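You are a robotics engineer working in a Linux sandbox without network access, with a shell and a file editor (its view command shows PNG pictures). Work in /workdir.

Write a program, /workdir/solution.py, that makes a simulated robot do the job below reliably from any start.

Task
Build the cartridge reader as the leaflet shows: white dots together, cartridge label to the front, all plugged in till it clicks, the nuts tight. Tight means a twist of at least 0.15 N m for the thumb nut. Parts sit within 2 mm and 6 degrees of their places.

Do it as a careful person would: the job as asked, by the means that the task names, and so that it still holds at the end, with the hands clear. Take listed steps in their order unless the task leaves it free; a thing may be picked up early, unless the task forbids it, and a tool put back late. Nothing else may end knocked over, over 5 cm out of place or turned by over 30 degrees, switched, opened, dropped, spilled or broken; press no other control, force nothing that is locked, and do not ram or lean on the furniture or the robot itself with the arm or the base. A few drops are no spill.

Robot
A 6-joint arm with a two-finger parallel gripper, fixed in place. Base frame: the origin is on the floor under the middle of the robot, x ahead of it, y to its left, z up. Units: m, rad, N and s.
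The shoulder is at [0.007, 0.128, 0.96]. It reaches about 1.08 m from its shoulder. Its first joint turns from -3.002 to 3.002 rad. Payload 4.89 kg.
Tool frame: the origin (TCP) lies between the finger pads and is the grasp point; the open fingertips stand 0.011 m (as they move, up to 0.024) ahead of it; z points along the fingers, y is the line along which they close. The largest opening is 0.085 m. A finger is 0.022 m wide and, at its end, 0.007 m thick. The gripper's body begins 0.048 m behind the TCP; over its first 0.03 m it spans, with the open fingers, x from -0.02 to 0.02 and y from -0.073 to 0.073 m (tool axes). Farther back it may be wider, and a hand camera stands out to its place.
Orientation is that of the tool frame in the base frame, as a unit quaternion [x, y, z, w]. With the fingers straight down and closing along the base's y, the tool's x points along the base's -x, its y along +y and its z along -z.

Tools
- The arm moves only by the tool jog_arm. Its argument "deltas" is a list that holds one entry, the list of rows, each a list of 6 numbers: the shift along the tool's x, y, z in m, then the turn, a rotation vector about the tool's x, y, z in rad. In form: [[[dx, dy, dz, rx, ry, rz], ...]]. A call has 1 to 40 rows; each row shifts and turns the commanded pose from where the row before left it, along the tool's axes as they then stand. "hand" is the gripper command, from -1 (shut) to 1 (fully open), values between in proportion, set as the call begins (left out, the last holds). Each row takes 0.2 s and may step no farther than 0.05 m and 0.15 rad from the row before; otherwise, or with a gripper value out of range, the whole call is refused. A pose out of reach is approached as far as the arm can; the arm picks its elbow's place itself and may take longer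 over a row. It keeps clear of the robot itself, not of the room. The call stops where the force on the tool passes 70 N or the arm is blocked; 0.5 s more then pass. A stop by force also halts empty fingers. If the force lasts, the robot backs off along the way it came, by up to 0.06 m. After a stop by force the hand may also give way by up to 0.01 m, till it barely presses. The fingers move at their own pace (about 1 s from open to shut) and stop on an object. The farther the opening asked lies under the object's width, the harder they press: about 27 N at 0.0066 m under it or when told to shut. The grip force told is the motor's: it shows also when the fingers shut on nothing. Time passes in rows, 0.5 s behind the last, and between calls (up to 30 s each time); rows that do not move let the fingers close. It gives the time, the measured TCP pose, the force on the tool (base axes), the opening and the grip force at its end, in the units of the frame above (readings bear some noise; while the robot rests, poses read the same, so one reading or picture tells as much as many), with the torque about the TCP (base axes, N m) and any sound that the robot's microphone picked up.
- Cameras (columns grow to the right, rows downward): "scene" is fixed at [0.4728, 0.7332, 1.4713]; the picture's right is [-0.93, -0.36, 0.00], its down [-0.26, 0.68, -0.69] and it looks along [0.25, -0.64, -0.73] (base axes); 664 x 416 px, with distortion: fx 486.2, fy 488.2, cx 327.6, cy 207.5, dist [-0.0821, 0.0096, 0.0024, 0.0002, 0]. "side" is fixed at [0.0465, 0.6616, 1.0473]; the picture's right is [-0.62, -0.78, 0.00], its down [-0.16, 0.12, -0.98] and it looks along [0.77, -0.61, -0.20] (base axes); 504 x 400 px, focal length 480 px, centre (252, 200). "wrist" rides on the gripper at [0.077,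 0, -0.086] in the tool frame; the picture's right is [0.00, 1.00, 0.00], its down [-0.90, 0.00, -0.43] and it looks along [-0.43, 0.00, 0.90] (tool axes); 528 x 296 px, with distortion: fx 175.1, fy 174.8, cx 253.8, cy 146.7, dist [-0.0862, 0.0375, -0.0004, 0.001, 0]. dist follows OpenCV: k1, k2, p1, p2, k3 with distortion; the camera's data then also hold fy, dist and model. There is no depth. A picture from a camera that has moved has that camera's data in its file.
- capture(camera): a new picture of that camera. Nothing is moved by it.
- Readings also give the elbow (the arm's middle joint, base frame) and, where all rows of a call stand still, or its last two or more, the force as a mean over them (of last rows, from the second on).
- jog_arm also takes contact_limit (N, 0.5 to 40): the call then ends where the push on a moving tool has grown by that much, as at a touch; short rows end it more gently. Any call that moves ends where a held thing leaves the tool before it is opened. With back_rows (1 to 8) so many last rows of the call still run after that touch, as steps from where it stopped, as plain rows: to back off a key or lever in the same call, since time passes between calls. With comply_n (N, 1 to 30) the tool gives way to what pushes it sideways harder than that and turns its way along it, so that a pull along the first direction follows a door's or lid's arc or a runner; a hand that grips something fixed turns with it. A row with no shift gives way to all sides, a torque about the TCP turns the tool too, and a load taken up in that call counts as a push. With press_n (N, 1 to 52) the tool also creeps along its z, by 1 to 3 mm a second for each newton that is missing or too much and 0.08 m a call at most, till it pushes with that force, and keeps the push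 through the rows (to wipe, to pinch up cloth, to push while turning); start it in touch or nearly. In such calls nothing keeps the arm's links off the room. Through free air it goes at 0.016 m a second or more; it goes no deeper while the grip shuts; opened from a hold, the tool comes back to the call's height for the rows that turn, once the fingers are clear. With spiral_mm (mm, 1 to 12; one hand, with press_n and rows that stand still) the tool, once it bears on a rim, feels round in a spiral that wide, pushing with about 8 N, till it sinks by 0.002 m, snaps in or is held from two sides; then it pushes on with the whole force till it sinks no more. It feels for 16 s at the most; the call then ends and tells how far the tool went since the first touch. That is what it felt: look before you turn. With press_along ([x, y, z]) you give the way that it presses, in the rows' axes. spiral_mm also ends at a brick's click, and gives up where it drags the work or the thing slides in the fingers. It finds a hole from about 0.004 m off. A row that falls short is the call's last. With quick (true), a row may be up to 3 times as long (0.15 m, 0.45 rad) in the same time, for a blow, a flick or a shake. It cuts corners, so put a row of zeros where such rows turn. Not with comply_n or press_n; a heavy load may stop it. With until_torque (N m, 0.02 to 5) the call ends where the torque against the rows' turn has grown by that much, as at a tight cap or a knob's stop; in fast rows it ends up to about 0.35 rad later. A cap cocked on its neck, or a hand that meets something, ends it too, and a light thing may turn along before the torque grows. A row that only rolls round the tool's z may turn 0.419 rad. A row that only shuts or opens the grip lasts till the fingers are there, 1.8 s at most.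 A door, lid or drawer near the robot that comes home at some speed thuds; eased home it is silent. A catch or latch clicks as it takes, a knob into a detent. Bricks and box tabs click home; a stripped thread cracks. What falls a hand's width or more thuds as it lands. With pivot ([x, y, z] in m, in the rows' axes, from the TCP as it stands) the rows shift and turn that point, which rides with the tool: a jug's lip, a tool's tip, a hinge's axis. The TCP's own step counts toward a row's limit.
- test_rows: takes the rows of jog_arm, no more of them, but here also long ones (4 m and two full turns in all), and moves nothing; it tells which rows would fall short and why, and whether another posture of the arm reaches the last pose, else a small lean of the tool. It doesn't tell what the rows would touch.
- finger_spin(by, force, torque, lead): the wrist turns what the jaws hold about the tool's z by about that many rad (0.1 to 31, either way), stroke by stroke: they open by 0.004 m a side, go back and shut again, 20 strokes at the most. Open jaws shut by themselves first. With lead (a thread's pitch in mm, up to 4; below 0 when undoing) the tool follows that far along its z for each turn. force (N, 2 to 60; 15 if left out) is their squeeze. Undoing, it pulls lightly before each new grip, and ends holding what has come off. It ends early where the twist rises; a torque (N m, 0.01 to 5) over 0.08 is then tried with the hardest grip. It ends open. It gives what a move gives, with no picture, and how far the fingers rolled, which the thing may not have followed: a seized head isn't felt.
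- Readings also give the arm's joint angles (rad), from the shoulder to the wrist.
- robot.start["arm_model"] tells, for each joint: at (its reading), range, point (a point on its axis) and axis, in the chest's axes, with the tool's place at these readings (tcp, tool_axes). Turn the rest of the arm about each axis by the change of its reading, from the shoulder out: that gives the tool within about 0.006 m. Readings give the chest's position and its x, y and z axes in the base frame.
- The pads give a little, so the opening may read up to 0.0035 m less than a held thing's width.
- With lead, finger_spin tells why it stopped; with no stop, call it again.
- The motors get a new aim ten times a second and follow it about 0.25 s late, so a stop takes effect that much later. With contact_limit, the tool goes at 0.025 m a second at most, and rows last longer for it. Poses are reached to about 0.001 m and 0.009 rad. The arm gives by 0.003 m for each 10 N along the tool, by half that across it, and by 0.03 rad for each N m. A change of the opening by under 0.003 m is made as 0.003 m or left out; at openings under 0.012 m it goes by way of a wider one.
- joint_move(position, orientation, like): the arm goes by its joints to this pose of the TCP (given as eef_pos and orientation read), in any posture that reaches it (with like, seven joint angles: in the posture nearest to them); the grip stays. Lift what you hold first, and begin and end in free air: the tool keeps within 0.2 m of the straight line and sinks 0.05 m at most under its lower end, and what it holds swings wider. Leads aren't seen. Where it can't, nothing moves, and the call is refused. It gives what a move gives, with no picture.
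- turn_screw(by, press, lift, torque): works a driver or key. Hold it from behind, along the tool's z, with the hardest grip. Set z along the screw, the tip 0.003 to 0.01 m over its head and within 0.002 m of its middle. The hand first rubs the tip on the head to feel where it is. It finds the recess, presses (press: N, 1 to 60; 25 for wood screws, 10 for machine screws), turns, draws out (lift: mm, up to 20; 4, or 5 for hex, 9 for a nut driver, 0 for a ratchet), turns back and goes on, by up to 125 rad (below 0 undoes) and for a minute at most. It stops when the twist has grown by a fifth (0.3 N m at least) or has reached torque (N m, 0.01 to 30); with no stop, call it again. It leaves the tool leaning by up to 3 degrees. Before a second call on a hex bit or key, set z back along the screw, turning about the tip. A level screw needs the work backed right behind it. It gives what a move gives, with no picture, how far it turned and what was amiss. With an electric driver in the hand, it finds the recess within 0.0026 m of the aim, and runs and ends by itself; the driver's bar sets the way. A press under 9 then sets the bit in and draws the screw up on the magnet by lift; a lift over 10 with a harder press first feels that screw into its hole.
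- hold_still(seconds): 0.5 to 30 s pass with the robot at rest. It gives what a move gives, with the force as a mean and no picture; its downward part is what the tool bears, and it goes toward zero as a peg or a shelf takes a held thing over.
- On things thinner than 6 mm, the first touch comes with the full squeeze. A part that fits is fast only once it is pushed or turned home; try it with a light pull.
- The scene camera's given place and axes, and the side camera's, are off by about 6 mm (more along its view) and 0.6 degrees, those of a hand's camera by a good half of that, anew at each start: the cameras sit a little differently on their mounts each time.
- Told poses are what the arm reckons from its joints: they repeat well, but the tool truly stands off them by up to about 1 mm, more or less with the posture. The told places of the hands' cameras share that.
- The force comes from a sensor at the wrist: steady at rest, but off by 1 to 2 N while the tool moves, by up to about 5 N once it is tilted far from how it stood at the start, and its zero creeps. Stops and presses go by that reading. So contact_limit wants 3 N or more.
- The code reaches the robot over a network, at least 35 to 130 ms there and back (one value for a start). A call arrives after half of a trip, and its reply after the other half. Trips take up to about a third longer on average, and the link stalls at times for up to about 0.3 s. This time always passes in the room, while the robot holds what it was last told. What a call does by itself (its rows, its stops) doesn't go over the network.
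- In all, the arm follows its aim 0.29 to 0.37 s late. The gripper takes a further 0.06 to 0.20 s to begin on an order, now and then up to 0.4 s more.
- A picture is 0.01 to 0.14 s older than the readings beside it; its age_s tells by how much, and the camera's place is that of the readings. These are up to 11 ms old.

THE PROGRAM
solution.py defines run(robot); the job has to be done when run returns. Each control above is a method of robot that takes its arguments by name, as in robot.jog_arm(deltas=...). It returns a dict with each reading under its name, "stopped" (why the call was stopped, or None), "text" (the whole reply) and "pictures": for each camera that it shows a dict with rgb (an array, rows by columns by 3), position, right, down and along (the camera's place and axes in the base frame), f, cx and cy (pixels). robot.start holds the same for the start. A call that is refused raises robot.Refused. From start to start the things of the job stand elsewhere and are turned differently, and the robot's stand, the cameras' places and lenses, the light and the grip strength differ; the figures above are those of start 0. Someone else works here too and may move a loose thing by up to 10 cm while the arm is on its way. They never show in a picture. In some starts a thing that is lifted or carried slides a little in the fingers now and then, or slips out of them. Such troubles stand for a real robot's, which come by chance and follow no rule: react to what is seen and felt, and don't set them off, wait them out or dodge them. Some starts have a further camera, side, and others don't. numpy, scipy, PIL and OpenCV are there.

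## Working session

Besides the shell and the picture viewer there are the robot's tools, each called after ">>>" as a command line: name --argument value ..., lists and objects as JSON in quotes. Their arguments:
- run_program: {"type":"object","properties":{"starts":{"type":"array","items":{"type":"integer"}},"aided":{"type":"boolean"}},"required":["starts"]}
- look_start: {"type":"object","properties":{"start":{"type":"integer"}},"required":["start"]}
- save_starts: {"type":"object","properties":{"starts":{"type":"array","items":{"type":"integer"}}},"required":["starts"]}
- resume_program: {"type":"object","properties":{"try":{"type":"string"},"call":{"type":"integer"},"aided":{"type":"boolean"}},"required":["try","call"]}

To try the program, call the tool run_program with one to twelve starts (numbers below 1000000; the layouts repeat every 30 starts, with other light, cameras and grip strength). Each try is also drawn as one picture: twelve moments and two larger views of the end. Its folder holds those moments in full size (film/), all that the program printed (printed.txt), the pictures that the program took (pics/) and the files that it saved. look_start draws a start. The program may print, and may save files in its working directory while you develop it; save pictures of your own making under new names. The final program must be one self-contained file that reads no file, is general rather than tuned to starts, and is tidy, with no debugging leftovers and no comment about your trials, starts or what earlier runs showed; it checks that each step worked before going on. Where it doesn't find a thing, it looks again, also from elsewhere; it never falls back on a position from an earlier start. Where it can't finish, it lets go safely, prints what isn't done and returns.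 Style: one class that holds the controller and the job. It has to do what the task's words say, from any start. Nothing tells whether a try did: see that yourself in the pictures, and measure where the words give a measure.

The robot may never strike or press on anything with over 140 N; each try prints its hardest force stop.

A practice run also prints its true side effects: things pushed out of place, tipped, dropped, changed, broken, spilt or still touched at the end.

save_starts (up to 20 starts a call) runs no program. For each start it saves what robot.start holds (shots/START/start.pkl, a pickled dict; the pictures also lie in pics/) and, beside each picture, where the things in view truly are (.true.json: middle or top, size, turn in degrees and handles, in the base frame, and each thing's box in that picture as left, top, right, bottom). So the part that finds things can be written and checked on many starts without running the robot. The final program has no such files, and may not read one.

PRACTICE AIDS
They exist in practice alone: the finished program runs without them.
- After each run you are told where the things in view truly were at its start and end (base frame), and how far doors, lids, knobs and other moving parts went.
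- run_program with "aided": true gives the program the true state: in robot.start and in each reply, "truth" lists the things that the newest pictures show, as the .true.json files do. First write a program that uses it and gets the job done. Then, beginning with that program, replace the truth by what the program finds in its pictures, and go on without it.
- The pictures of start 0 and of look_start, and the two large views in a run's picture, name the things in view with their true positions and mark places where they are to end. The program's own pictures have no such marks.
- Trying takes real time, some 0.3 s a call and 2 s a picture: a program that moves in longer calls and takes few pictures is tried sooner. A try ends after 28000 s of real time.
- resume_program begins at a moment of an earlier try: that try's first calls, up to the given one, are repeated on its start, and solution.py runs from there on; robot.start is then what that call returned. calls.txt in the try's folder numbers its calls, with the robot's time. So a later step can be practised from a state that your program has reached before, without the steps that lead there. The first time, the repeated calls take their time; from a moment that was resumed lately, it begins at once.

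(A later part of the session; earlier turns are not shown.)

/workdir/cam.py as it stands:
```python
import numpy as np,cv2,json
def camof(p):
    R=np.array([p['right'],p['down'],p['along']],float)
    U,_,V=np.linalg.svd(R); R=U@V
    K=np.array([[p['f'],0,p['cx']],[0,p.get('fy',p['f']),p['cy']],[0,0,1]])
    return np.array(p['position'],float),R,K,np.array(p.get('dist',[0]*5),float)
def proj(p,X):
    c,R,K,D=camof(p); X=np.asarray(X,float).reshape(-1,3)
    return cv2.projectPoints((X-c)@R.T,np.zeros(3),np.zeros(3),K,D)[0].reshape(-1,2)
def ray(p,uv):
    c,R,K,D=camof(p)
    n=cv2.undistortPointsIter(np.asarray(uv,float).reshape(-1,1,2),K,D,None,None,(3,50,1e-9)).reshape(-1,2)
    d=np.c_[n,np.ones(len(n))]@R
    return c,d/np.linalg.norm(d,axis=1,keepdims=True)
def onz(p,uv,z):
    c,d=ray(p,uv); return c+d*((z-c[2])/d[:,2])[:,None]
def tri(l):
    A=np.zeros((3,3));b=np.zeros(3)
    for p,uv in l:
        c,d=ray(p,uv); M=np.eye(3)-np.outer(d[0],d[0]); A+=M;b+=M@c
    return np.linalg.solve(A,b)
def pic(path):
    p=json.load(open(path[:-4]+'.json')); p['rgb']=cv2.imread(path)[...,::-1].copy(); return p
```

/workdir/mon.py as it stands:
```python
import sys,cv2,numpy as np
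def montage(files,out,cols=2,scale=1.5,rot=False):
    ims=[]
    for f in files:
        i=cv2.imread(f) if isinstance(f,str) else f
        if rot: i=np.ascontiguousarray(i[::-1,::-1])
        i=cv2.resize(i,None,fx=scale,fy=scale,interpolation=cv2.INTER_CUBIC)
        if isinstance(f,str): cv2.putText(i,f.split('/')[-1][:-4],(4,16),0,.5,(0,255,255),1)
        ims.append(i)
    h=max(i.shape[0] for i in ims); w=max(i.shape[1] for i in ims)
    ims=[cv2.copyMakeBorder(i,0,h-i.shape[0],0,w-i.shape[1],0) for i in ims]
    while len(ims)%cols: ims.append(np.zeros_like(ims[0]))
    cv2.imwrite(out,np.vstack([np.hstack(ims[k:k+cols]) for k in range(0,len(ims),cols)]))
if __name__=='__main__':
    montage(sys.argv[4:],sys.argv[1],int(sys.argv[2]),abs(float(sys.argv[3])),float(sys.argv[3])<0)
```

>>> run_program --starts '[0]'

```text
start 0: the program ran to its end; ended at 68 s after 67 calls; force stops 0; side effects: none; picture: runs/006_start0/film.png
truly, at the start (base frame, m): spacer middle [0.648, 0.058, 0.749], turned 158.0 degrees; spacer middle [0.75, 0.329, 0.749], turned -7.0 degrees; spacer middle [0.64, 0.336, 0.749], turned -124.0 degrees; spacer middle [0.629, 0.142, 0.749], turned -65.0 degrees; reader board middle [0.875, 0.376, 0.771], turned 93.0 degrees; clear cover middle [0.85, -0.079, 0.761], turned -90.0 degrees; memory chip middle [0.745, 0.274, 0.748], turned -118.0 degrees; memory chip middle [0.63, 0.282, 0.748], turned 67.0 degrees; controller module middle [0.623, 0.393, 0.748], turned 81.0 degrees; display module middle [0.742, 0.37, 0.75], turned -172.0 degrees; thumb nut middle [0.745, -0.011, 0.75], turned -73.0 degrees; thumb nut middle [0.735, -0.059, 0.75], turned -90.0 degrees; thumb nut middle [0.675, -0.004, 0.75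], turned -90.0 degrees; thumb nut middle [0.675, -0.059, 0.75], turned -90.0 degrees; menu knob middle [0.763, -0.192, 0.75], turned -162.0 degrees; game cartridge middle [0.735, -0.126, 0.773], turned -90.0 degrees
truly, at the end (base frame, m): spacer middle [0.648, 0.058, 0.749], turned 158.0 degrees; spacer middle [0.75, 0.329, 0.749], turned -7.0 degrees; spacer middle [0.64, 0.336, 0.749], turned -124.0 degrees; spacer middle [0.629, 0.142, 0.749], turned -65.0 degrees; reader board middle [0.875, 0.376, 0.771], turned 93.0 degrees; clear cover middle [0.85, -0.079, 0.761], turned -90.0 degrees; memory chip middle [0.745, 0.274, 0.748], turned -118.0 degrees; memory chip middle [0.63, 0.282, 0.748], turned 67.0 degrees; controller module middle [0.623, 0.393, 0.748], turned 81.0 degrees; display module middle [0.742, 0.37, 0.75], turned -172.0 degrees; thumb nut middle [0.745, -0.011, 0.75], turned -73.0 degrees; thumb nut middle [0.735, -0.059, 0.75], turned -90.0 degrees; thumb nut middle [0.675, -0.004, 0.75], turned -90.0 degrees; thumb nut middle [0.675, -0.059, 0.75], turned -90.0 degrees; menu knob middle [0.763, -0.192, 0.75], turned -162.0 degrees; game cartridge middle [0.735, -0.126, 0.773], turned -90.0 degrees
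 [0.1, -0.2, 0.5] [0.009, 0.49, 0.0, 1.595, 2.084, 1.571, 0.007]
[0. 0. 0. 2. 0. 0.] 50.4 [699.7 139.9 900.2] [-0.001, 1.0, -0.003, 0.001] [0.2, 0.0, 0.2] [0.012, 0.489, 0.0, 1.597, 2.089, 1.578, 0.01]
[0. 0. 0. 2. 0. 0.] 51.2 [699.6 140.  900.2] [-0.001, 1.0, -0.003, 0.001] [-0.1, 0.1, 0.4] [0.012, 0.489, 0.0, 1.597, 2.089, 1.578, 0.01]
[ 0.  0.  0. -2.  0.  0.] 52.1 [699.6 140.  900.2] [-0.001, 1.0, -0.003, 0.001] [0.4, 0.0, 0.1] [0.012, 0.489, 0.0, 1.597, 2.089, 1.578, 0.01]
[ 0.  0.  0. -2.  0.  0.] 53.0 [699.6 140.  900.2] [-0.001, 1.0, -0.003, 0.001] [0.0, -0.1, 0.3] [0.012, 0.489, 0.0, 1.597, 2.089, 1.578, 0.01]
[ 0.  0.  0. -2.  0.  0.] 53.8 [699.6 140.  900.2] [-0.001, 1.0, 0.001, -0.001] [0.3, 0.1, 0.2] [0.009, 0.489, 0.0, 1.595, 2.084, 1.569, 0.009]
[ 0.  0.  0. -2.  0.  0.] 54.7 [699.6 139.9 900.2] [-0.001, 1.0, 0.0, 0.0] [0.3, 0.2, 0.2] [0.009, 0.489, 0.0, 1.595, 2.084, 1.571, 0.007]
[ 0.  0. 20.  0.  0.  0.] 57.5 [700.1 140.  880.5] [-0.001, 1.0, 0.0, 0.0] [0.5, -0.2, 0.9] [0.009, 0.513, 0.0, 1.616, 2.129, 1.571, 0.007]
[  0.   0. -20.   0.   0.   0.] 60.4 [699.8 140.  899.8] [-0.001, 1.0, 0.0, 0.0] [0.4, 0.4, -0.3] [0.009, 0.49, 0.0, 1.595, 2.084, 1.571, 0.009]
[ 0.  0. 20.  0.  0.  0.] 65.0 [699.8 139.8 880.5] [-0.001, 1.0, 0.0, 0.0] [0.4, 0.2, 0.5] [0.009, 0.513, 0.0, 1.616, 2.128, 1.571, 0.007]
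time: 65.0
eef_pos: [0.6998, 0.1398, 0.8805]
orientation: [-0.001, 1.0, 0.0, 0.0]
ft_force: [0.4, 0.2, 0.5]
wrist_torque: [-0.03, 0.05, -0.02]
width: 0.0853
grip_force: 0.0
joint angles: [0.009, 0.513, 0.0, 1.616, 2.128, 1.571, 0.007]
elbow: [0.2691, 0.0089, 1.3301]
joints allow a turn about the tool's z of: [2.967, -2.967]
chest position: [0.0001, -0.0001, 0.96]
chest axes: [[1.0, 0.0, 0.0], [0.0, 1.0, 0.0], [0.0, 0.0, 1.0]]
{'position': array([0.6222, 0.1398, 0.9664]), 'right': array([-0.0017,  1.    ,  0.0019]), 'down': array([9.029e-01, 7.000e-04, 4.296e-01]), 'along': array([ 0.4296,  0.0025, -0.9029]), 'f': 175.1, 'cx': 253.8, 'cy': 146.7, 'fy': 174.8, 'dist': array([-0.0862,  0.0375, -0.0004,  0.001 ,  0.    ]), 'model': 'radial', 'age_s': 0.031}
time: 67.6
eef_pos: [0.6998, 0.1397, 0.8806]
orientation: [-0.001, 1.0, 0.0, 0.0]
ft_force: [0.4, 0.3, 0.5]
mean force: [0.22, 0.19, 0.65]
wrist_torque: [-0.05, 0.06, -0.02]
width: 0.0853
grip_force: 0.0
joint angles: [0.009, 0.513, 0.0, 1.616, 2.128, 1.571, 0.007]
elbow: [0.2691, 0.0089, 1.3301]
chest position: [0.0001, -0.0001, 0.96]
chest axes: [[1.0, 0.0, 0.0], [0.0, 1.0, 0.0], [0.0, 0.0, 1.0]]
```

```bash
cd /workdir; cat runs/006_start0/printed.txt
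```

```text
[0.7  0.14 0.9 ] [0.6997, 0.1397, 0.8998] None []
[0 0 0 0 0 0] 3.5 [699.6 139.8 899.9] [-0.001, 1.0, 0.0, 0.0] [-0.3, 0.8, 0.8] [0.009, 0.49, 0.0, 1.595, 2.084, 1.571, 0.007]
[0 0 0 0 0 0] 4.4 [699.6 139.8 900. ] [-0.001, 1.0, 0.0, 0.0] [-0.4, 0.6, 0.7] [0.009, 0.489, 0.0, 1.595, 2.084, 1.571, 0.007]
[0 0 0 0 0 0] 5.2 [699.6 139.8 899.9] [-0.001, 1.0, 0.0, -0.001] [-0.4, 0.8, 0.8] [0.009, 0.49, 0.0, 1.595, 2.084, 1.571, 0.007]
[0.2 0.  0.  0.  0.  0. ] 6.1 [699.6 139.8 899.9] [-0.001, 1.0, 0.0, -0.001] [-0.3, 0.6, 0.7] [0.009, 0.49, 0.0, 1.595, 2.084, 1.571, 0.007]
[0.2 0.  0.  0.  0.  0. ] 6.9 [699.6 139.8 899.9] [-0.001, 1.0, 0.0, 0.0] [-0.4, 0.7, 0.9] [0.009, 0.49, 0.0, 1.595, 2.084, 1.571, 0.007]
[0.2 0.  0.  0.  0.  0. ] 7.8 [699.6 139.8 899.9] [-0.001, 1.0, 0.0, -0.001] [-0.3, 0.6, 0.8] [0.009, 0.49, 0.0, 1.595, 2.084, 1.571, 0.007]
[0.2 0.  0.  0.  0.  0. ] 8.6 [698.7 139.4 900.1] [-0.001, 1.0, 0.0, 0.0] [-0.2, 0.5, 0.7] [0.009, 0.487, 0.0, 1.599, 2.086, 1.571, 0.007]
[0.2 0.  0.  0.  0.  0. ] 9.5 [698.7 139.4 900. ] [-0.001, 1.0, 0.0, -0.001] [-0.1, 0.5, 0.6] [0.009, 0.487, 0.0, 1.599, 2.086, 1.571, 0.007]
[0.2 0.  0.  0.  0.  0. ] 10.3 [698.7 139.4 900.1] [-0.001, 1.0, 0.0, 0.0] [0.0, 0.5, 0.8] [0.009, 0.487, 0.0, 1.599, 2.086, 1.571, 0.007]
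[-0.2  0.   0.   0.   0.   0. ] 11.2 [698.7 139.4 900.1] [-0.001, 1.0, 0.0, -0.001] [0.1, 0.5, 0.6] [0.009, 0.487, 0.0, 1.599, 2.086, 1.571, 0.007]
[-0.2  0.   0.   0.   0.   0. ] 12.0 [698.7 139.4 900.1] [-0.001, 1.0, 0.0, 0.0] [-0.1, 0.5, 0.7] [0.009, 0.487, 0.0, 1.599, 2.086, 1.571, 0.007]
[-0.2  0.   0.   0.   0.   0. ] 12.9 [698.7 139.4 900.1] [-0.001, 1.0, 0.0, 0.0] [0.0, 0.5, 0.9] [0.009, 0.487, 0.0, 1.599, 2.086, 1.571, 0.007]
[-0.2  0.   0.   0.   0.   0. ] 13.7 [699.6 139.9 900. ] [-0.001, 1.0, 0.0, -0.001] [0.4, 0.5, 0.3] [0.009, 0.49, 0.0, 1.595, 2.084, 1.571, 0.007]
[-0.2  0.   0.   0.   0.   0. ] 14.6 [699.6 139.8 900.1] [-0.001, 1.0, 0.0, 0.0] [0.2, 0.4, 0.6] [0.009, 0.489, 0.0, 1.595, 2.084, 1.571, 0.007]
[-0.2  0.   0.   0.   0.   0. ] 15.4 [699.6 139.8 900.1] [-0.001, 1.0, 0.0, -0.001] [0.4, 0.4, 0.6] [0.009, 0.49, 0.0, 1.595, 2.084, 1.571, 0.007]
[0.  0.2 0.  0.  0.  0. ] 16.3 [699.6 139.8 900.1] [-0.001, 1.0, 0.0, -0.001] [0.3, 0.3, 0.4] [0.009, 0.49, 0.0, 1.595, 2.084, 1.571, 0.007]
[0.  0.2 0.  0.  0.  0. ] 17.1 [699.6 139.8 900.1] [-0.001, 1.0, 0.0, 0.0] [0.3, 0.2, 0.6] [0.009, 0.49, 0.0, 1.595, 2.084, 1.571, 0.007]
[0.  0.2 0.  0.  0.  0. ] 18.0 [699.6 139.9 900. ] [-0.001, 1.0, 0.0, -0.001] [0.3, 0.1, 0.6] [0.009, 0.49, 0.0, 1.595, 2.084, 1.571, 0.007]
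[0.  0.2 0.  0.  0.  0. ] 18.8 [699.4 140.7 900.2] [-0.001, 1.0, 0.0, 0.0] [0.5, 0.3, 0.6] [0.01, 0.489, 0.0, 1.597, 2.084, 1.571, 0.009]
[0.  0.2 0.  0.  0.  0. ] 19.7 [699.3 140.7 900.2] [-0.001, 1.0, 0.0, -0.001] [0.3, 0.1, 0.8] [0.01, 0.489, 0.0, 1.597, 2.084, 1.571, 0.009]
[0.  0.2 0.  0.  0.  0. ] 20.6 [699.4 140.7 900.2] [-0.001, 1.0, 0.0, -0.001] [0.4, 0.3, 0.5] [0.01, 0.489, 0.0, 1.597, 2.084, 1.571, 0.009]
[ 0.  -0.2  0.   0.   0.   0. ] 21.4 [699.3 140.7 900.2] [-0.001, 1.0, 0.0, -0.001] [0.3, 0.2, 0.6] [0.01, 0.489, 0.0, 1.597, 2.084, 1.571, 0.009]
[ 0.  -0.2  0.   0.   0.   0. ] 22.3 [699.4 140.7 900.2] [-0.001, 1.0, 0.0, -0.001] [0.5, 0.3, 0.6] [0.01, 0.489, 0.0, 1.597, 2.084, 1.571, 0.009]
[ 0.  -0.2  0.   0.   0.   0. ] 23.1 [699.3 140.7 900.2] [-0.001, 1.0, 0.0, -0.001] [0.4, 0.3, 0.7] [0.01, 0.489, 0.0, 1.597, 2.084, 1.571, 0.009]
[ 0.  -0.2  0.   0.   0.   0. ] 24.0 [699.4 140.7 900.2] [-0.001, 1.0, 0.0, 0.0] [0.3, 0.3, 0.6] [0.01, 0.489, 0.0, 1.597, 2.084, 1.571, 0.009]
[ 0.  -0.2  0.   0.   0.   0. ] 24.8 [699.8 139.8 899.9] [-0.001, 1.0, 0.0, -0.001] [0.5, 0.4, 0.3] [0.009, 0.49, 0.0, 1.595, 2.084, 1.571, 0.007]
[ 0.  -0.2  0.   0.   0.   0. ] 25.7 [699.8 139.8 899.9] [-0.001, 1.0, 0.0, -0.001] [0.4, 0.1, 0.4] [0.009, 0.49, 0.0, 1.595, 2.084, 1.571, 0.007]
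[20.  0.  0.  0.  0.  0.] 26.5 [679.5 139.9 899.7] [-0.001, 1.0, 0.0, 0.0] [-0.2, 0.2, 0.8] [0.009, 0.449, 0.0, 1.662, 2.11, 1.571, 0.009]
[-20.   0.   0.   0.   0.   0.] 27.4 [699.5 139.6 900.1] [-0.001, 1.0, 0.0, -0.001] [0.0, 0.2, 0.6] [0.009, 0.49, 0.0, 1.595, 2.082, 1.571, 0.007]
[20.  0.  0.  0.  0.  0.] 28.2 [679.6 139.8 899.5] [-0.001, 1.0, 0.0, 0.0] [0.8, -0.6, 0.0] [0.009, 0.449, 0.0, 1.662, 2.11, 1.571, 0.007]
[-20.   0.   0.   0.   0.   0.] 29.1 [699.5 139.4 899.9] [-0.001, 1.0, 0.0, -0.001] [0.0, 0.1, 0.1] [0.009, 0.49, 0.0, 1.595, 2.084, 1.571, 0.007]
[20.  0.  0.  0.  0.  0.] 29.9 [679.8 139.5 899.7] [-0.001, 1.0, 0.001, 0.0] [0.5, 0.2, 0.1] [0.009, 0.449, 0.0, 1.662, 2.11, 1.569, 0.007]
[-20.   0.   0.   0.   0.   0.] 30.8 [699.7 139.6 899.9] [-0.001, 1.0, 0.0, -0.001] [-0.4, 0.1, 0.0] [0.009, 0.49, 0.0, 1.595, 2.082, 1.571, 0.007]
[ 0. 20.  0.  0.  0.  0.] 31.6 [700.  159.5 900.1] [0.0, 1.0, 0.0, -0.001] [0.4, -0.2, 0.5] [0.04, 0.499, 0.0, 1.58, 2.079, 1.571, 0.038]
[  0. -20.   0.   0.   0.   0.] 32.5 [699.9 140.1 900.2] [-0.001, 1.0, 0.001, 0.0] [0.4, 0.6, 0.7] [0.009, 0.49, 0.0, 1.595, 2.084, 1.569, 0.007]
[ 0. 20.  0.  0.  0.  0.] 33.3 [699.8 160.  900.1] [0.0, 1.0, 0.0, -0.001] [0.6, -0.3, 0.0] [0.04, 0.499, 0.0, 1.58, 2.079, 1.571, 0.04]
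[  0. -20.   0.   0.   0.   0.] 34.2 [699.4 140.  900.2] [-0.001, 1.0, 0.001, 0.0] [0.2, 0.0, 0.8] [0.009, 0.489, 0.0, 1.597, 2.086, 1.569, 0.007]
[ 0. 20.  0.  0.  0.  0.] 35.1 [699.9 160.1 899.8] [0.0, 1.0, 0.0, -0.001] [0.3, -0.1, 0.7] [0.04, 0.501, 0.0, 1.58, 2.077, 1.571, 0.04]
[  0. -20.   0.   0.   0.   0.] 35.9 [699.8 139.7 900.1] [-0.001, 1.0, 0.001, 0.0] [0.0, -0.1, -0.2] [0.009, 0.49, 0.0, 1.595, 2.086, 1.569, 0.007]
[ 0.  0. 20.  0.  0.  0.] 36.8 [699.9 139.7 879.8] [-0.001, 1.0, 0.0, -0.001] [-0.1, 0.0, 0.7] [0.009, 0.515, 0.0, 1.616, 2.129, 1.571, 0.007]
[  0.   0. -20.   0.   0.   0.] 37.6 [699.6 139.6 900.1] [-0.001, 1.0, 0.0, 0.0] [-0.2, 0.5, 0.1] [0.009, 0.49, 0.0, 1.595, 2.086, 1.571, 0.007]
[ 0.  0. 20.  0.  0.  0.] 38.5 [699.9 139.7 879.5] [-0.001, 1.0, 0.0, -0.001] [0.3, -0.1, 0.7] [0.009, 0.515, 0.0, 1.616, 2.129, 1.571, 0.007]
[  0.   0. -20.   0.   0.   0.] 39.3 [699.7 139.7 900. ] [-0.001, 1.0, 0.0, 0.0] [0.8, 0.4, -0.2] [0.009, 0.49, 0.0, 1.595, 2.086, 1.571, 0.007]
[ 0.  0. 20.  0.  0.  0.] 40.2 [699.8 139.9 879.7] [-0.001, 1.0, 0.0, -0.001] [0.6, 0.1, 0.8] [0.009, 0.515, 0.0, 1.616, 2.129, 1.571, 0.007]
[  0.   0. -20.   0.   0.   0.] 41.0 [699.5 139.9 900.2] [-0.001, 1.0, 0.0, 0.0] [0.2, -0.2, 0.5] [0.009, 0.489, 0.0, 1.595, 2.086, 1.571, 0.007]
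[0. 0. 0. 0. 0. 2.] 41.9 [699.6 139.8 900.1] [-0.001, 1.0, 0.0, -0.001] [0.4, -0.2, 0.4] [0.009, 0.49, 0.0, 1.595, 2.084, 1.571, 0.007]
[0. 0. 0. 0. 0. 2.] 42.7 [699.7 139.9 900.1] [0.004, 1.0, 0.0, -0.001] [0.2, -0.2, 0.5] [0.009, 0.49, 0.0, 1.595, 2.084, 1.571, 0.016]
[0. 0. 0. 0. 0. 2.] 43.6 [699.7 139.9 900.1] [0.004, 1.0, 0.0, -0.001] [0.3, -0.3, 0.3] [0.009, 0.49, 0.0, 1.595, 2.084, 1.571, 0.016]
[0. 0. 0. 0. 0. 2.] 44.4 [699.6 139.9 900.1] [0.004, 1.0, 0.0, -0.001] [0.4, -0.3, 0.4] [0.009, 0.49, 0.0, 1.595, 2.084, 1.571, 0.016]
[ 0.  0.  0.  0.  0. -2.] 45.3 [699.6 139.9 900.1] [0.004, 1.0, 0.0, -0.001] [0.5, -0.2, 0.4] [0.009, 0.49, 0.0, 1.595, 2.084, 1.571, 0.016]
[ 0.  0.  0.  0.  0. -2.] 46.1 [699.6 139.9 900.1] [0.004, 1.0, 0.0, -0.001] [0.5, -0.2, 0.5] [0.009, 0.49, 0.0, 1.595, 2.084, 1.571, 0.016]
[ 0.  0.  0.  0.  0. -2.] 47.0 [699.6 139.9 900.1] [0.004, 1.0, 0.0, -0.001] [0.3, -0.3, 0.6] [0.009, 0.49, 0.0, 1.595, 2.084, 1.571, 0.016]
[ 0.  0.  0.  0.  0. -2.] 47.8 [699.7 139.9 900.2] [-0.001, 1.0, 0.0, 0.0] [0.2, -0.2, 0.5] [0.009, 0.49, 0.0, 1.595, 2.084, 1.571, 0.009]
[0. 0. 0. 2. 0. 0.] 48.7 [699.6 139.9 900.1] [-0.001, 1.0, 0.0, -0.001] [0.1, -0.1, 0.4] [0.009, 0.49, 0.0, 1.595, 2.084, 1.571, 0.007]
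[0. 0. 0. 2. 0. 0.] 49.5 [699.6 139.9 900.1] [-0.001, 1.0, 0.0, -0.001] [0.1, -0.2, 0.5] [0.009, 0.49, 0.0, 1.595, 2.084, 1.571, 0.007]
[0. 0. 0. 2. 0. 0.] 50.4 [699.7 139.9 900.2] [-0.001, 1.0, -0.003, 0.001] [0.2, 0.0, 0.2] [0.012, 0.489, 0.0, 1.597, 2.089, 1.578, 0.01]
[0. 0. 0. 2. 0. 0.] 51.2 [699.6 140.  900.2] [-0.001, 1.0, -0.003, 0.001] [-0.1, 0.1, 0.4] [0.012, 0.489, 0.0, 1.597, 2.089, 1.578, 0.01]
[ 0.  0.  0. -2.  0.  0.] 52.1 [699.6 140.  900.2] [-0.001, 1.0, -0.003, 0.001] [0.4, 0.0, 0.1] [0.012, 0.489, 0.0, 1.597, 2.089, 1.578, 0.01]
[ 0.  0.  0. -2.  0.  0.] 53.0 [699.6 140.  900.2] [-0.001, 1.0, -0.003, 0.001] [0.0, -0.1, 0.3] [0.012, 0.489, 0.0, 1.597, 2.089, 1.578, 0.01]
[ 0.  0.  0. -2.  0.  0.] 53.8 [699.6 140.  900.2] [-0.001, 1.0, 0.001, -0.001] [0.3, 0.1, 0.2] [0.009, 0.489, 0.0, 1.595, 2.084, 1.569, 0.009]
[ 0.  0.  0. -2.  0.  0.] 54.7 [699.6 139.9 900.2] [-0.001, 1.0, 0.0, 0.0] [0.3, 0.2, 0.2] [0.009, 0.489, 0.0, 1.595, 2.084, 1.571, 0.007]
[ 0.  0. 20.  0.  0.  0.] 57.5 [700.1 140.  880.5] [-0.001, 1.0, 0.0, 0.0] [0.5, -0.2, 0.9] [0.009, 0.513, 0.0, 1.616, 2.129, 1.571, 0.007]
[  0.   0. -20.   0.   0.   0.] 60.4 [699.8 140.  899.8] [-0.001, 1.0, 0.0, 0.0] [0.4, 0.4, -0.3] [0.009, 0.49, 0.0, 1.595, 2.084, 1.571, 0.009]
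[ 0.  0. 20.  0.  0.  0.] 65.0 [699.8 139.8 880.5] [-0.001, 1.0, 0.0, 0.0] [0.4, 0.2, 0.5] [0.009, 0.513, 0.0, 1.616, 2.128, 1.571, 0.007]
time: 65.0
eef_pos: [0.6998, 0.1398, 0.8805]
orientation: [-0.001, 1.0, 0.0, 0.0]
ft_force: [0.4, 0.2, 0.5]
wrist_torque: [-0.03, 0.05, -0.02]
width: 0.0853
grip_force: 0.0
joint angles: [0.009, 0.513, 0.0, 1.616, 2.128, 1.571, 0.007]
elbow: [0.2691, 0.0089, 1.3301]
joints allow a turn about the tool's z of: [2.967, -2.967]
chest position: [0.0001, -0.0001, 0.96]
chest axes: [[1.0, 0.0, 0.0], [0.0, 1.0, 0.0], [0.0, 0.0, 1.0]]
{'position': array([0.6222, 0.1398, 0.9664]), 'right': array([-0.0017,  1.    ,  0.0019]), 'down': array([9.029e-01, 7.000e-04, 4.296e-01]), 'along': array([ 0.4296,  0.0025, -0.9029]), 'f': 175.1, 'cx': 253.8, 'cy': 146.7, 'fy': 174.8, 'dist': array([-0.0862,  0.0375, -0.0004,  0.001 ,  0.    ]), 'model': 'radial', 'age_s': 0.031}
time: 67.6
eef_pos: [0.6998, 0.1397, 0.8806]
orientation: [-0.001, 1.0, 0.0, 0.0]
ft_force: [0.4, 0.3, 0.5]
mean force: [0.22, 0.19, 0.65]
wrist_torque: [-0.05, 0.06, -0.02]
width: 0.0853
grip_force: 0.0
joint angles: [0.009, 0.513, 0.0, 1.616, 2.128, 1.571, 0.007]
elbow: [0.2691, 0.0089, 1.3301]
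chest position: [0.0001, -0.0001, 0.96]
chest axes: [[1.0, 0.0, 0.0], [0.0, 1.0, 0.0], [0.0, 0.0, 1.0]]
```

```bash
cd /workdir
cat > devbase.py <<'E'
import numpy as np, pickle
from scipy.spatial.transform import Rotation as Rot
def down(yaw,tilt=0):
    R=np.array([[-1,0,0],[0,1,0],[0,0,-1.]])
    return Rot.from_euler('z',yaw).as_matrix()@R@Rot.from_euler('y',tilt).as_matrix()
CAM=np.array([.077,0,-.086])
class C:
    def __init__(s,r):
        s.r=r; s.last=r.start; s.log=[]; s.p,s.R=s.pose(); s.truth=r.start.get('truth')
    def pose(s): return np.array(s.last['eef_pos']),Rot.from_quat(s.last['orientation']).as_matrix()
    def go(s,p,R=None,step=.04,still=0,show=False,**k):
        p=np.array(p,float)
        if R is None: R=s.R
        p0,R0=s.p,s.R
        rv=Rot.from_matrix(R0.T@R).as_rotvec()
        n=int(max(1,np.ceil(np.linalg.norm(p-p0)/step),np.ceil(np.linalg.norm(rv)/.14)))
        rows=[];Rc=R0
        for i in range(n):
            rows.append(list(Rc.T@(p-p0)/n)+list(rv/n)); Rc=Rc@Rot.from_rotvec(rv/n).as_matrix()
        rows+=[[0]*6]*still
        for i in range(0,len(rows),40):
            s.last=s.r.jog_arm(deltas=[rows[i:i+40]],**k)
            if s.last['stopped']: break
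        s.p,s.R=p,R
        if s.last['stopped'] or 'press_n' in k: s.p=s.pose()[0]
        if show or s.last['stopped']: s.show(np.round(p*1000,1))
        return s.last
    def show(s,tag=''):
        l=s.last
        print(tag,'t',l['time'],np.round(np.array(l['eef_pos'])*1000,1),l['orientation'],'F',l['ft_force'],'T',l['wrist_torque'],'w',l['width'],l['grip_force'],l['stopped'],
          [x for x in l['text'].split('\n') if x.split(':')[0] not in ('time','eef_pos','orientation','ft_force','wrist_torque','width','grip_force','joint angles','elbow','chest position','chest axes','joints allow a turn about the tool\'s z of')])
    def hand(s,w,n=1,show=False):
        s.last=s.r.jog_arm(deltas=[[[0]*6]*n],hand=float(np.clip(w/.085*2-1,-1,1)))
        if show: s.show('hand %.4f'%w)
    def cap(s,tag='',c='wrist'):
        o=s.r.capture(camera=c); p=o['pictures'][c]
        p.update(tag=tag,eef=s.last['eef_pos'],quat=s.last['orientation'],width=s.last['width'],truth=o.get('truth'),q=s.last['joint angles']); s.log.append(p); return p
    def view(s,X,yaw,ang,tilt,d,tag=''):
        """camera at distance d from X, seeing it ang from vertical"""
        R=down(yaw,tilt); h=np.array([np.cos(yaw),np.sin(yaw),0])
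        cam=np.array(X)-h*d*np.sin(ang)+np.array([0,0,d*np.cos(ang)])
        s.go(cam-R@CAM,R,still=1); return s.cap(tag)
    def save(s): pickle.dump(s.log,open('log.pkl','wb'))
E
cat > e.py <<'E'
def run(robot):
    c=C(robot)
    c.go([.7,.14,.9],down(0))
    B=np.array([.80,.136,.77])
    for yaw in [0,-1.57,-2.6,1.57,2.6]:
        for ang,tilt,d in [(0,0,.16),(.5,0,.19),(.3,-.3,.15)]:
            c.view(B,yaw,ang,tilt,d,'base')
        if yaw==-2.6: c.go(c.p,down(0))
    c.go(c.p,down(0))
    c.view([.748,.062,.79],0,.6,-.5,.075,'stud')
    c.view([.748,.062,.775],0,1.0,-.6,.11,'stud')
    c.go(c.p+[0,0,.08])
    for tag,X in [('spacer',[.64,.336,.75]),('chip',[.63,.282,.75]),('ctl',[.623,.393,.75]),('disp',[.742,.37,.75]),('nut',[.675,-.004,.75])]:
        c.go([X[0]+.03,X[1],.86],down(0))
        c.view(X,0,0,0,.13,tag)
        c.view(X,0,.45,-.5,.075,tag)
        c.view(X,0,1.0,-.55,.105,tag)
        c.go(c.p+[0,0,.08])
    c.go([.8,.376,.9],down(0))
    X=[.875,.376,.76]
    for yaw in [0,1.57,2.9,-1.57]:
        c.go([.86,.376,.9],down(yaw/2));c.go([.86,.376,.9],down(yaw))
        for ang,tilt,d in [(0,.3,.17),(.0,0,.15),(.5,-.3,.13),(.85,-.3,.17)]:
            c.view(X,yaw,ang,tilt,d,'board')
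        c.go([.86,.376,.9],down(yaw/2))
    c.go([.8,-.08,.9],down(0))
    X=[.85,-.079,.76]
    for yaw in [0,1.57,-1.57,-2.9]:
        c.go([.85,-.08,.9],down(yaw/2));c.go([.85,-.08,.9],down(yaw))
        for ang,tilt,d in [(.0,0,.17),(.75,-.3,.19)]:
            c.view(X,yaw,ang,tilt,d,'cover')
        c.go([.85,-.08,.9],down(yaw/2))
    c.go([.75,-.192,.9],down(0))
    c.view([.763,-.192,.755],0,0,0,.13,'knob')
    c.view([.763,-.192,.755],0,.45,-.5,.08,'knob')
    c.go([.7,-.126,.9],down(0))
    c.view([.735,-.126,.8],0,0,0,.13,'cart')
    c.view([.735,-.126,.775],0,.95,-.45,.14,'cart')
    c.go([.7,-.126,.9],down(0))
    c.save()
E
cat devbase.py e.py > solution.py
```

```text
(no output)
```

>>> run_program --starts '[0]'

```text
start 0: the program ran to its end; ended at 185 s after 163 calls; force stops 0; side effects: none; picture: runs/007_start0/film.png
truly, at the start (base frame, m): spacer middle [0.648, 0.058, 0.749], turned 158.0 degrees; spacer middle [0.75, 0.329, 0.749], turned -7.0 degrees; spacer middle [0.64, 0.336, 0.749], turned -124.0 degrees; spacer middle [0.629, 0.142, 0.749], turned -65.0 degrees; reader board middle [0.875, 0.376, 0.771], turned 93.0 degrees; clear cover middle [0.85, -0.079, 0.761], turned -90.0 degrees; memory chip middle [0.745, 0.274, 0.748], turned -118.0 degrees; memory chip middle [0.63, 0.282, 0.748], turned 67.0 degrees; controller module middle [0.623, 0.393, 0.748], turned 81.0 degrees; display module middle [0.742, 0.37, 0.75], turned -172.0 degrees; thumb nut middle [0.745, -0.011, 0.75], turned -73.0 degrees; thumb nut middle [0.735, -0.059, 0.75], turned -90.0 degrees; thumb nut middle [0.675, -0.004, 0.75], turned -90.0 degrees; thumb nut middle [0.675, -0.059, 0.75], turned -90.0 degrees; menu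 knob middle [0.763, -0.192, 0.75], turned -162.0 degrees; game cartridge middle [0.735, -0.126, 0.773], turned -90.0 degrees
truly, at the end (base frame, m): spacer middle [0.648, 0.058, 0.749], turned 158.0 degrees; spacer middle [0.75, 0.329, 0.749], turned -7.0 degrees; spacer middle [0.64, 0.336, 0.749], turned -124.0 degrees; spacer middle [0.629, 0.142, 0.749], turned -65.0 degrees; reader board middle [0.875, 0.376, 0.771], turned 93.0 degrees; clear cover middle [0.85, -0.079, 0.761], turned -90.0 degrees; memory chip middle [0.745, 0.274, 0.748], turned -118.0 degrees; memory chip middle [0.63, 0.282, 0.748], turned 67.0 degrees; controller module middle [0.623, 0.393, 0.748], turned 81.0 degrees; display module middle [0.742, 0.37, 0.75], turned -172.0 degrees; thumb nut middle [0.745, -0.011, 0.75], turned -73.0 degrees; thumb nut middle [0.735, -0.059, 0.75], turned -90.0 degrees; thumb nut middle [0.675, -0.004, 0.75], turned -90.0 degrees; thumb nut middle [0.675, -0.059, 0.75], turned -90.0 degrees; menu knob middle [0.763, -0.192, 0.75], turned -162.0 degrees; game cartridge middle [0.735, -0.126, 0.773], turned -90.0 degrees
```

```bash
cd /workdir; cat > lg.py <<'E'
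import pickle,numpy as np,cv2,glob
from cam import *
from mon import montage
def load(run):
    d=glob.glob(f'runs/{run:03d}_*')[0]
    return pickle.load(open(d+'/log.pkl','rb'))
def crop(p,X,r,size=500,label=None):
    """crop round X, r in m"""
    uv=proj(p,X)[0]; c,R,K,D=camof(p); rr=r*K[0,0]/((np.array(X)-c)@R[2])
    s=size/2/rr
    M=np.array([[-s,0,size/2+s*uv[0]],[0,-s,size/2+s*uv[1]]])
    im=cv2.warpAffine(p['rgb'][...,::-1].copy(),M,(size,size),flags=cv2.INTER_CUBIC)
    if label: cv2.putText(im,str(label),(4,16),0,.5,(0,255,255),1)
    return im
def ortho(p,cen,hx,hy,res,yaw=0,R=None):
    """top view of plane z=cen[2]; image up = +x, left = +y"""
    a=np.arange(hx,-hx-1e-9,-res);b=np.arange(hy,-hy-1e-9,-res)
    A,B=np.meshgrid(a,b,indexing='ij')
    if R is None: R=np.array([[np.cos(yaw),-np.sin(yaw),0],[np.sin(yaw),np.cos(yaw),0],[0,0,1]])
    X=np.array(cen)+A[...,None]*R[:,0]+B[...,None]*R[:,1]
    uv=proj(p,X.reshape(-1,3)).reshape(*A.shape,2).astype(np.float32)
    return cv2.remap(p['rgb'][...,::-1].copy(),uv[...,0],uv[...,1],cv2.INTER_CUBIC)
E
python3 - <<'E'
from lg import *
L=load(7)
print([(i,p['tag']) for i,p in enumerate(L)])
XX=dict([('spacer',[.64,.336,.75]),('chip',[.63,.282,.75]),('ctl',[.623,.393,.75]),('disp',[.742,.37,.75]),('nut',[.675,-.004,.75]),('stud',[.748,.062,.78]),('knob',[.763,-.192,.755]),('cart',[.735,-.126,.78])])
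ims=[crop(p,XX[p['tag']],.03 if p['tag']!='cart' else .045,330,i) for i,p in enumerate(L) if p['tag'] in XX]
montage(ims[2:17]+ims[:2]+ims[17:],'v/a.png',6,.9)
E
```

```text
[(0, 'base'), (1, 'base'), (2, 'base'), (3, 'base'), (4, 'base'), (5, 'base'), (6, 'base'), (7, 'base'), (8, 'base'), (9, 'base'), (10, 'base'), (11, 'base'), (12, 'base'), (13, 'base'), (14, 'base'), (15, 'stud'), (16, 'stud'), (17, 'spacer'), (18, 'spacer'), (19, 'spacer'), (20, 'chip'), (21, 'chip'), (22, 'chip'), (23, 'ctl'), (24, 'ctl'), (25, 'ctl'), (26, 'disp'), (27, 'disp'), (28, 'disp'), (29, 'nut'), (30, 'nut'), (31, 'nut'), (32, 'board'), (33, 'board'), (34, 'board'), (35, 'board'), (36, 'board'), (37, 'board'), (38, 'board'), (39, 'board'), (40, 'board'), (41, 'board'), (42, 'board'), (43, 'board'), (44, 'board'), (45, 'board'), (46, 'board'), (47, 'board'), (48, 'cover'), (49, 'cover'), (50, 'cover'), (51, 'cover'), (52, 'cover'), (53, 'cover'), (54, 'cover'), (55, 'cover'), (56, 'knob'), (57, 'knob'), (58, 'cart'), (59, 'cart')]
```

View /workdir/v/a.png

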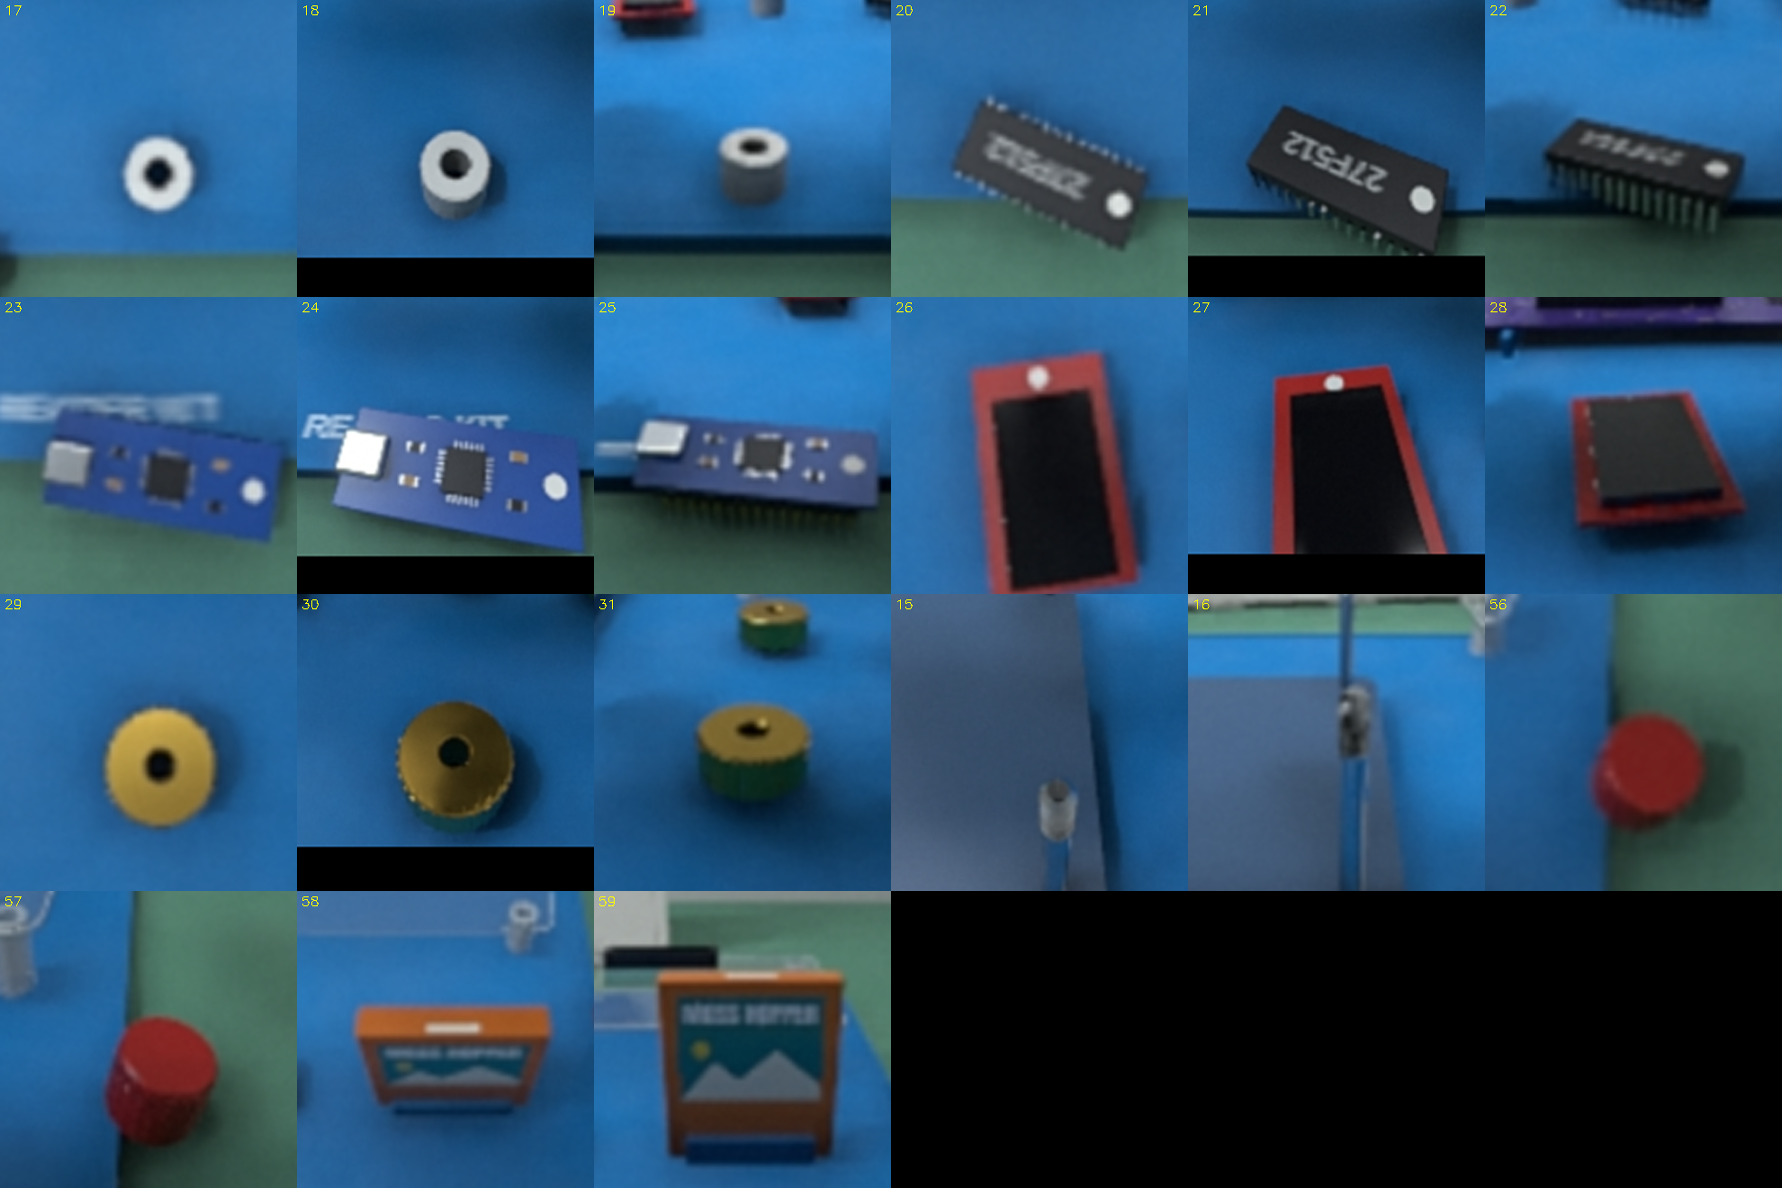

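```bash
cd /workdir; python3 - <<'E'
from lg import *
L=load(7)
montage([L[i]['rgb'][::-1,::-1,::-1] for i in (0,1,2,15,16,4)],'v/a.png',2,1.7)
montage([crop(L[i],[.875,.376,.755],.1,900,i) for i in (33,34,35,38)],'v/b.png',2,1)
montage([crop(L[i],[.85,-.079,.76],.1,600,i) for i in range(48,54)],'v/c.png',3,1)
E
```

```text
(no output)
```

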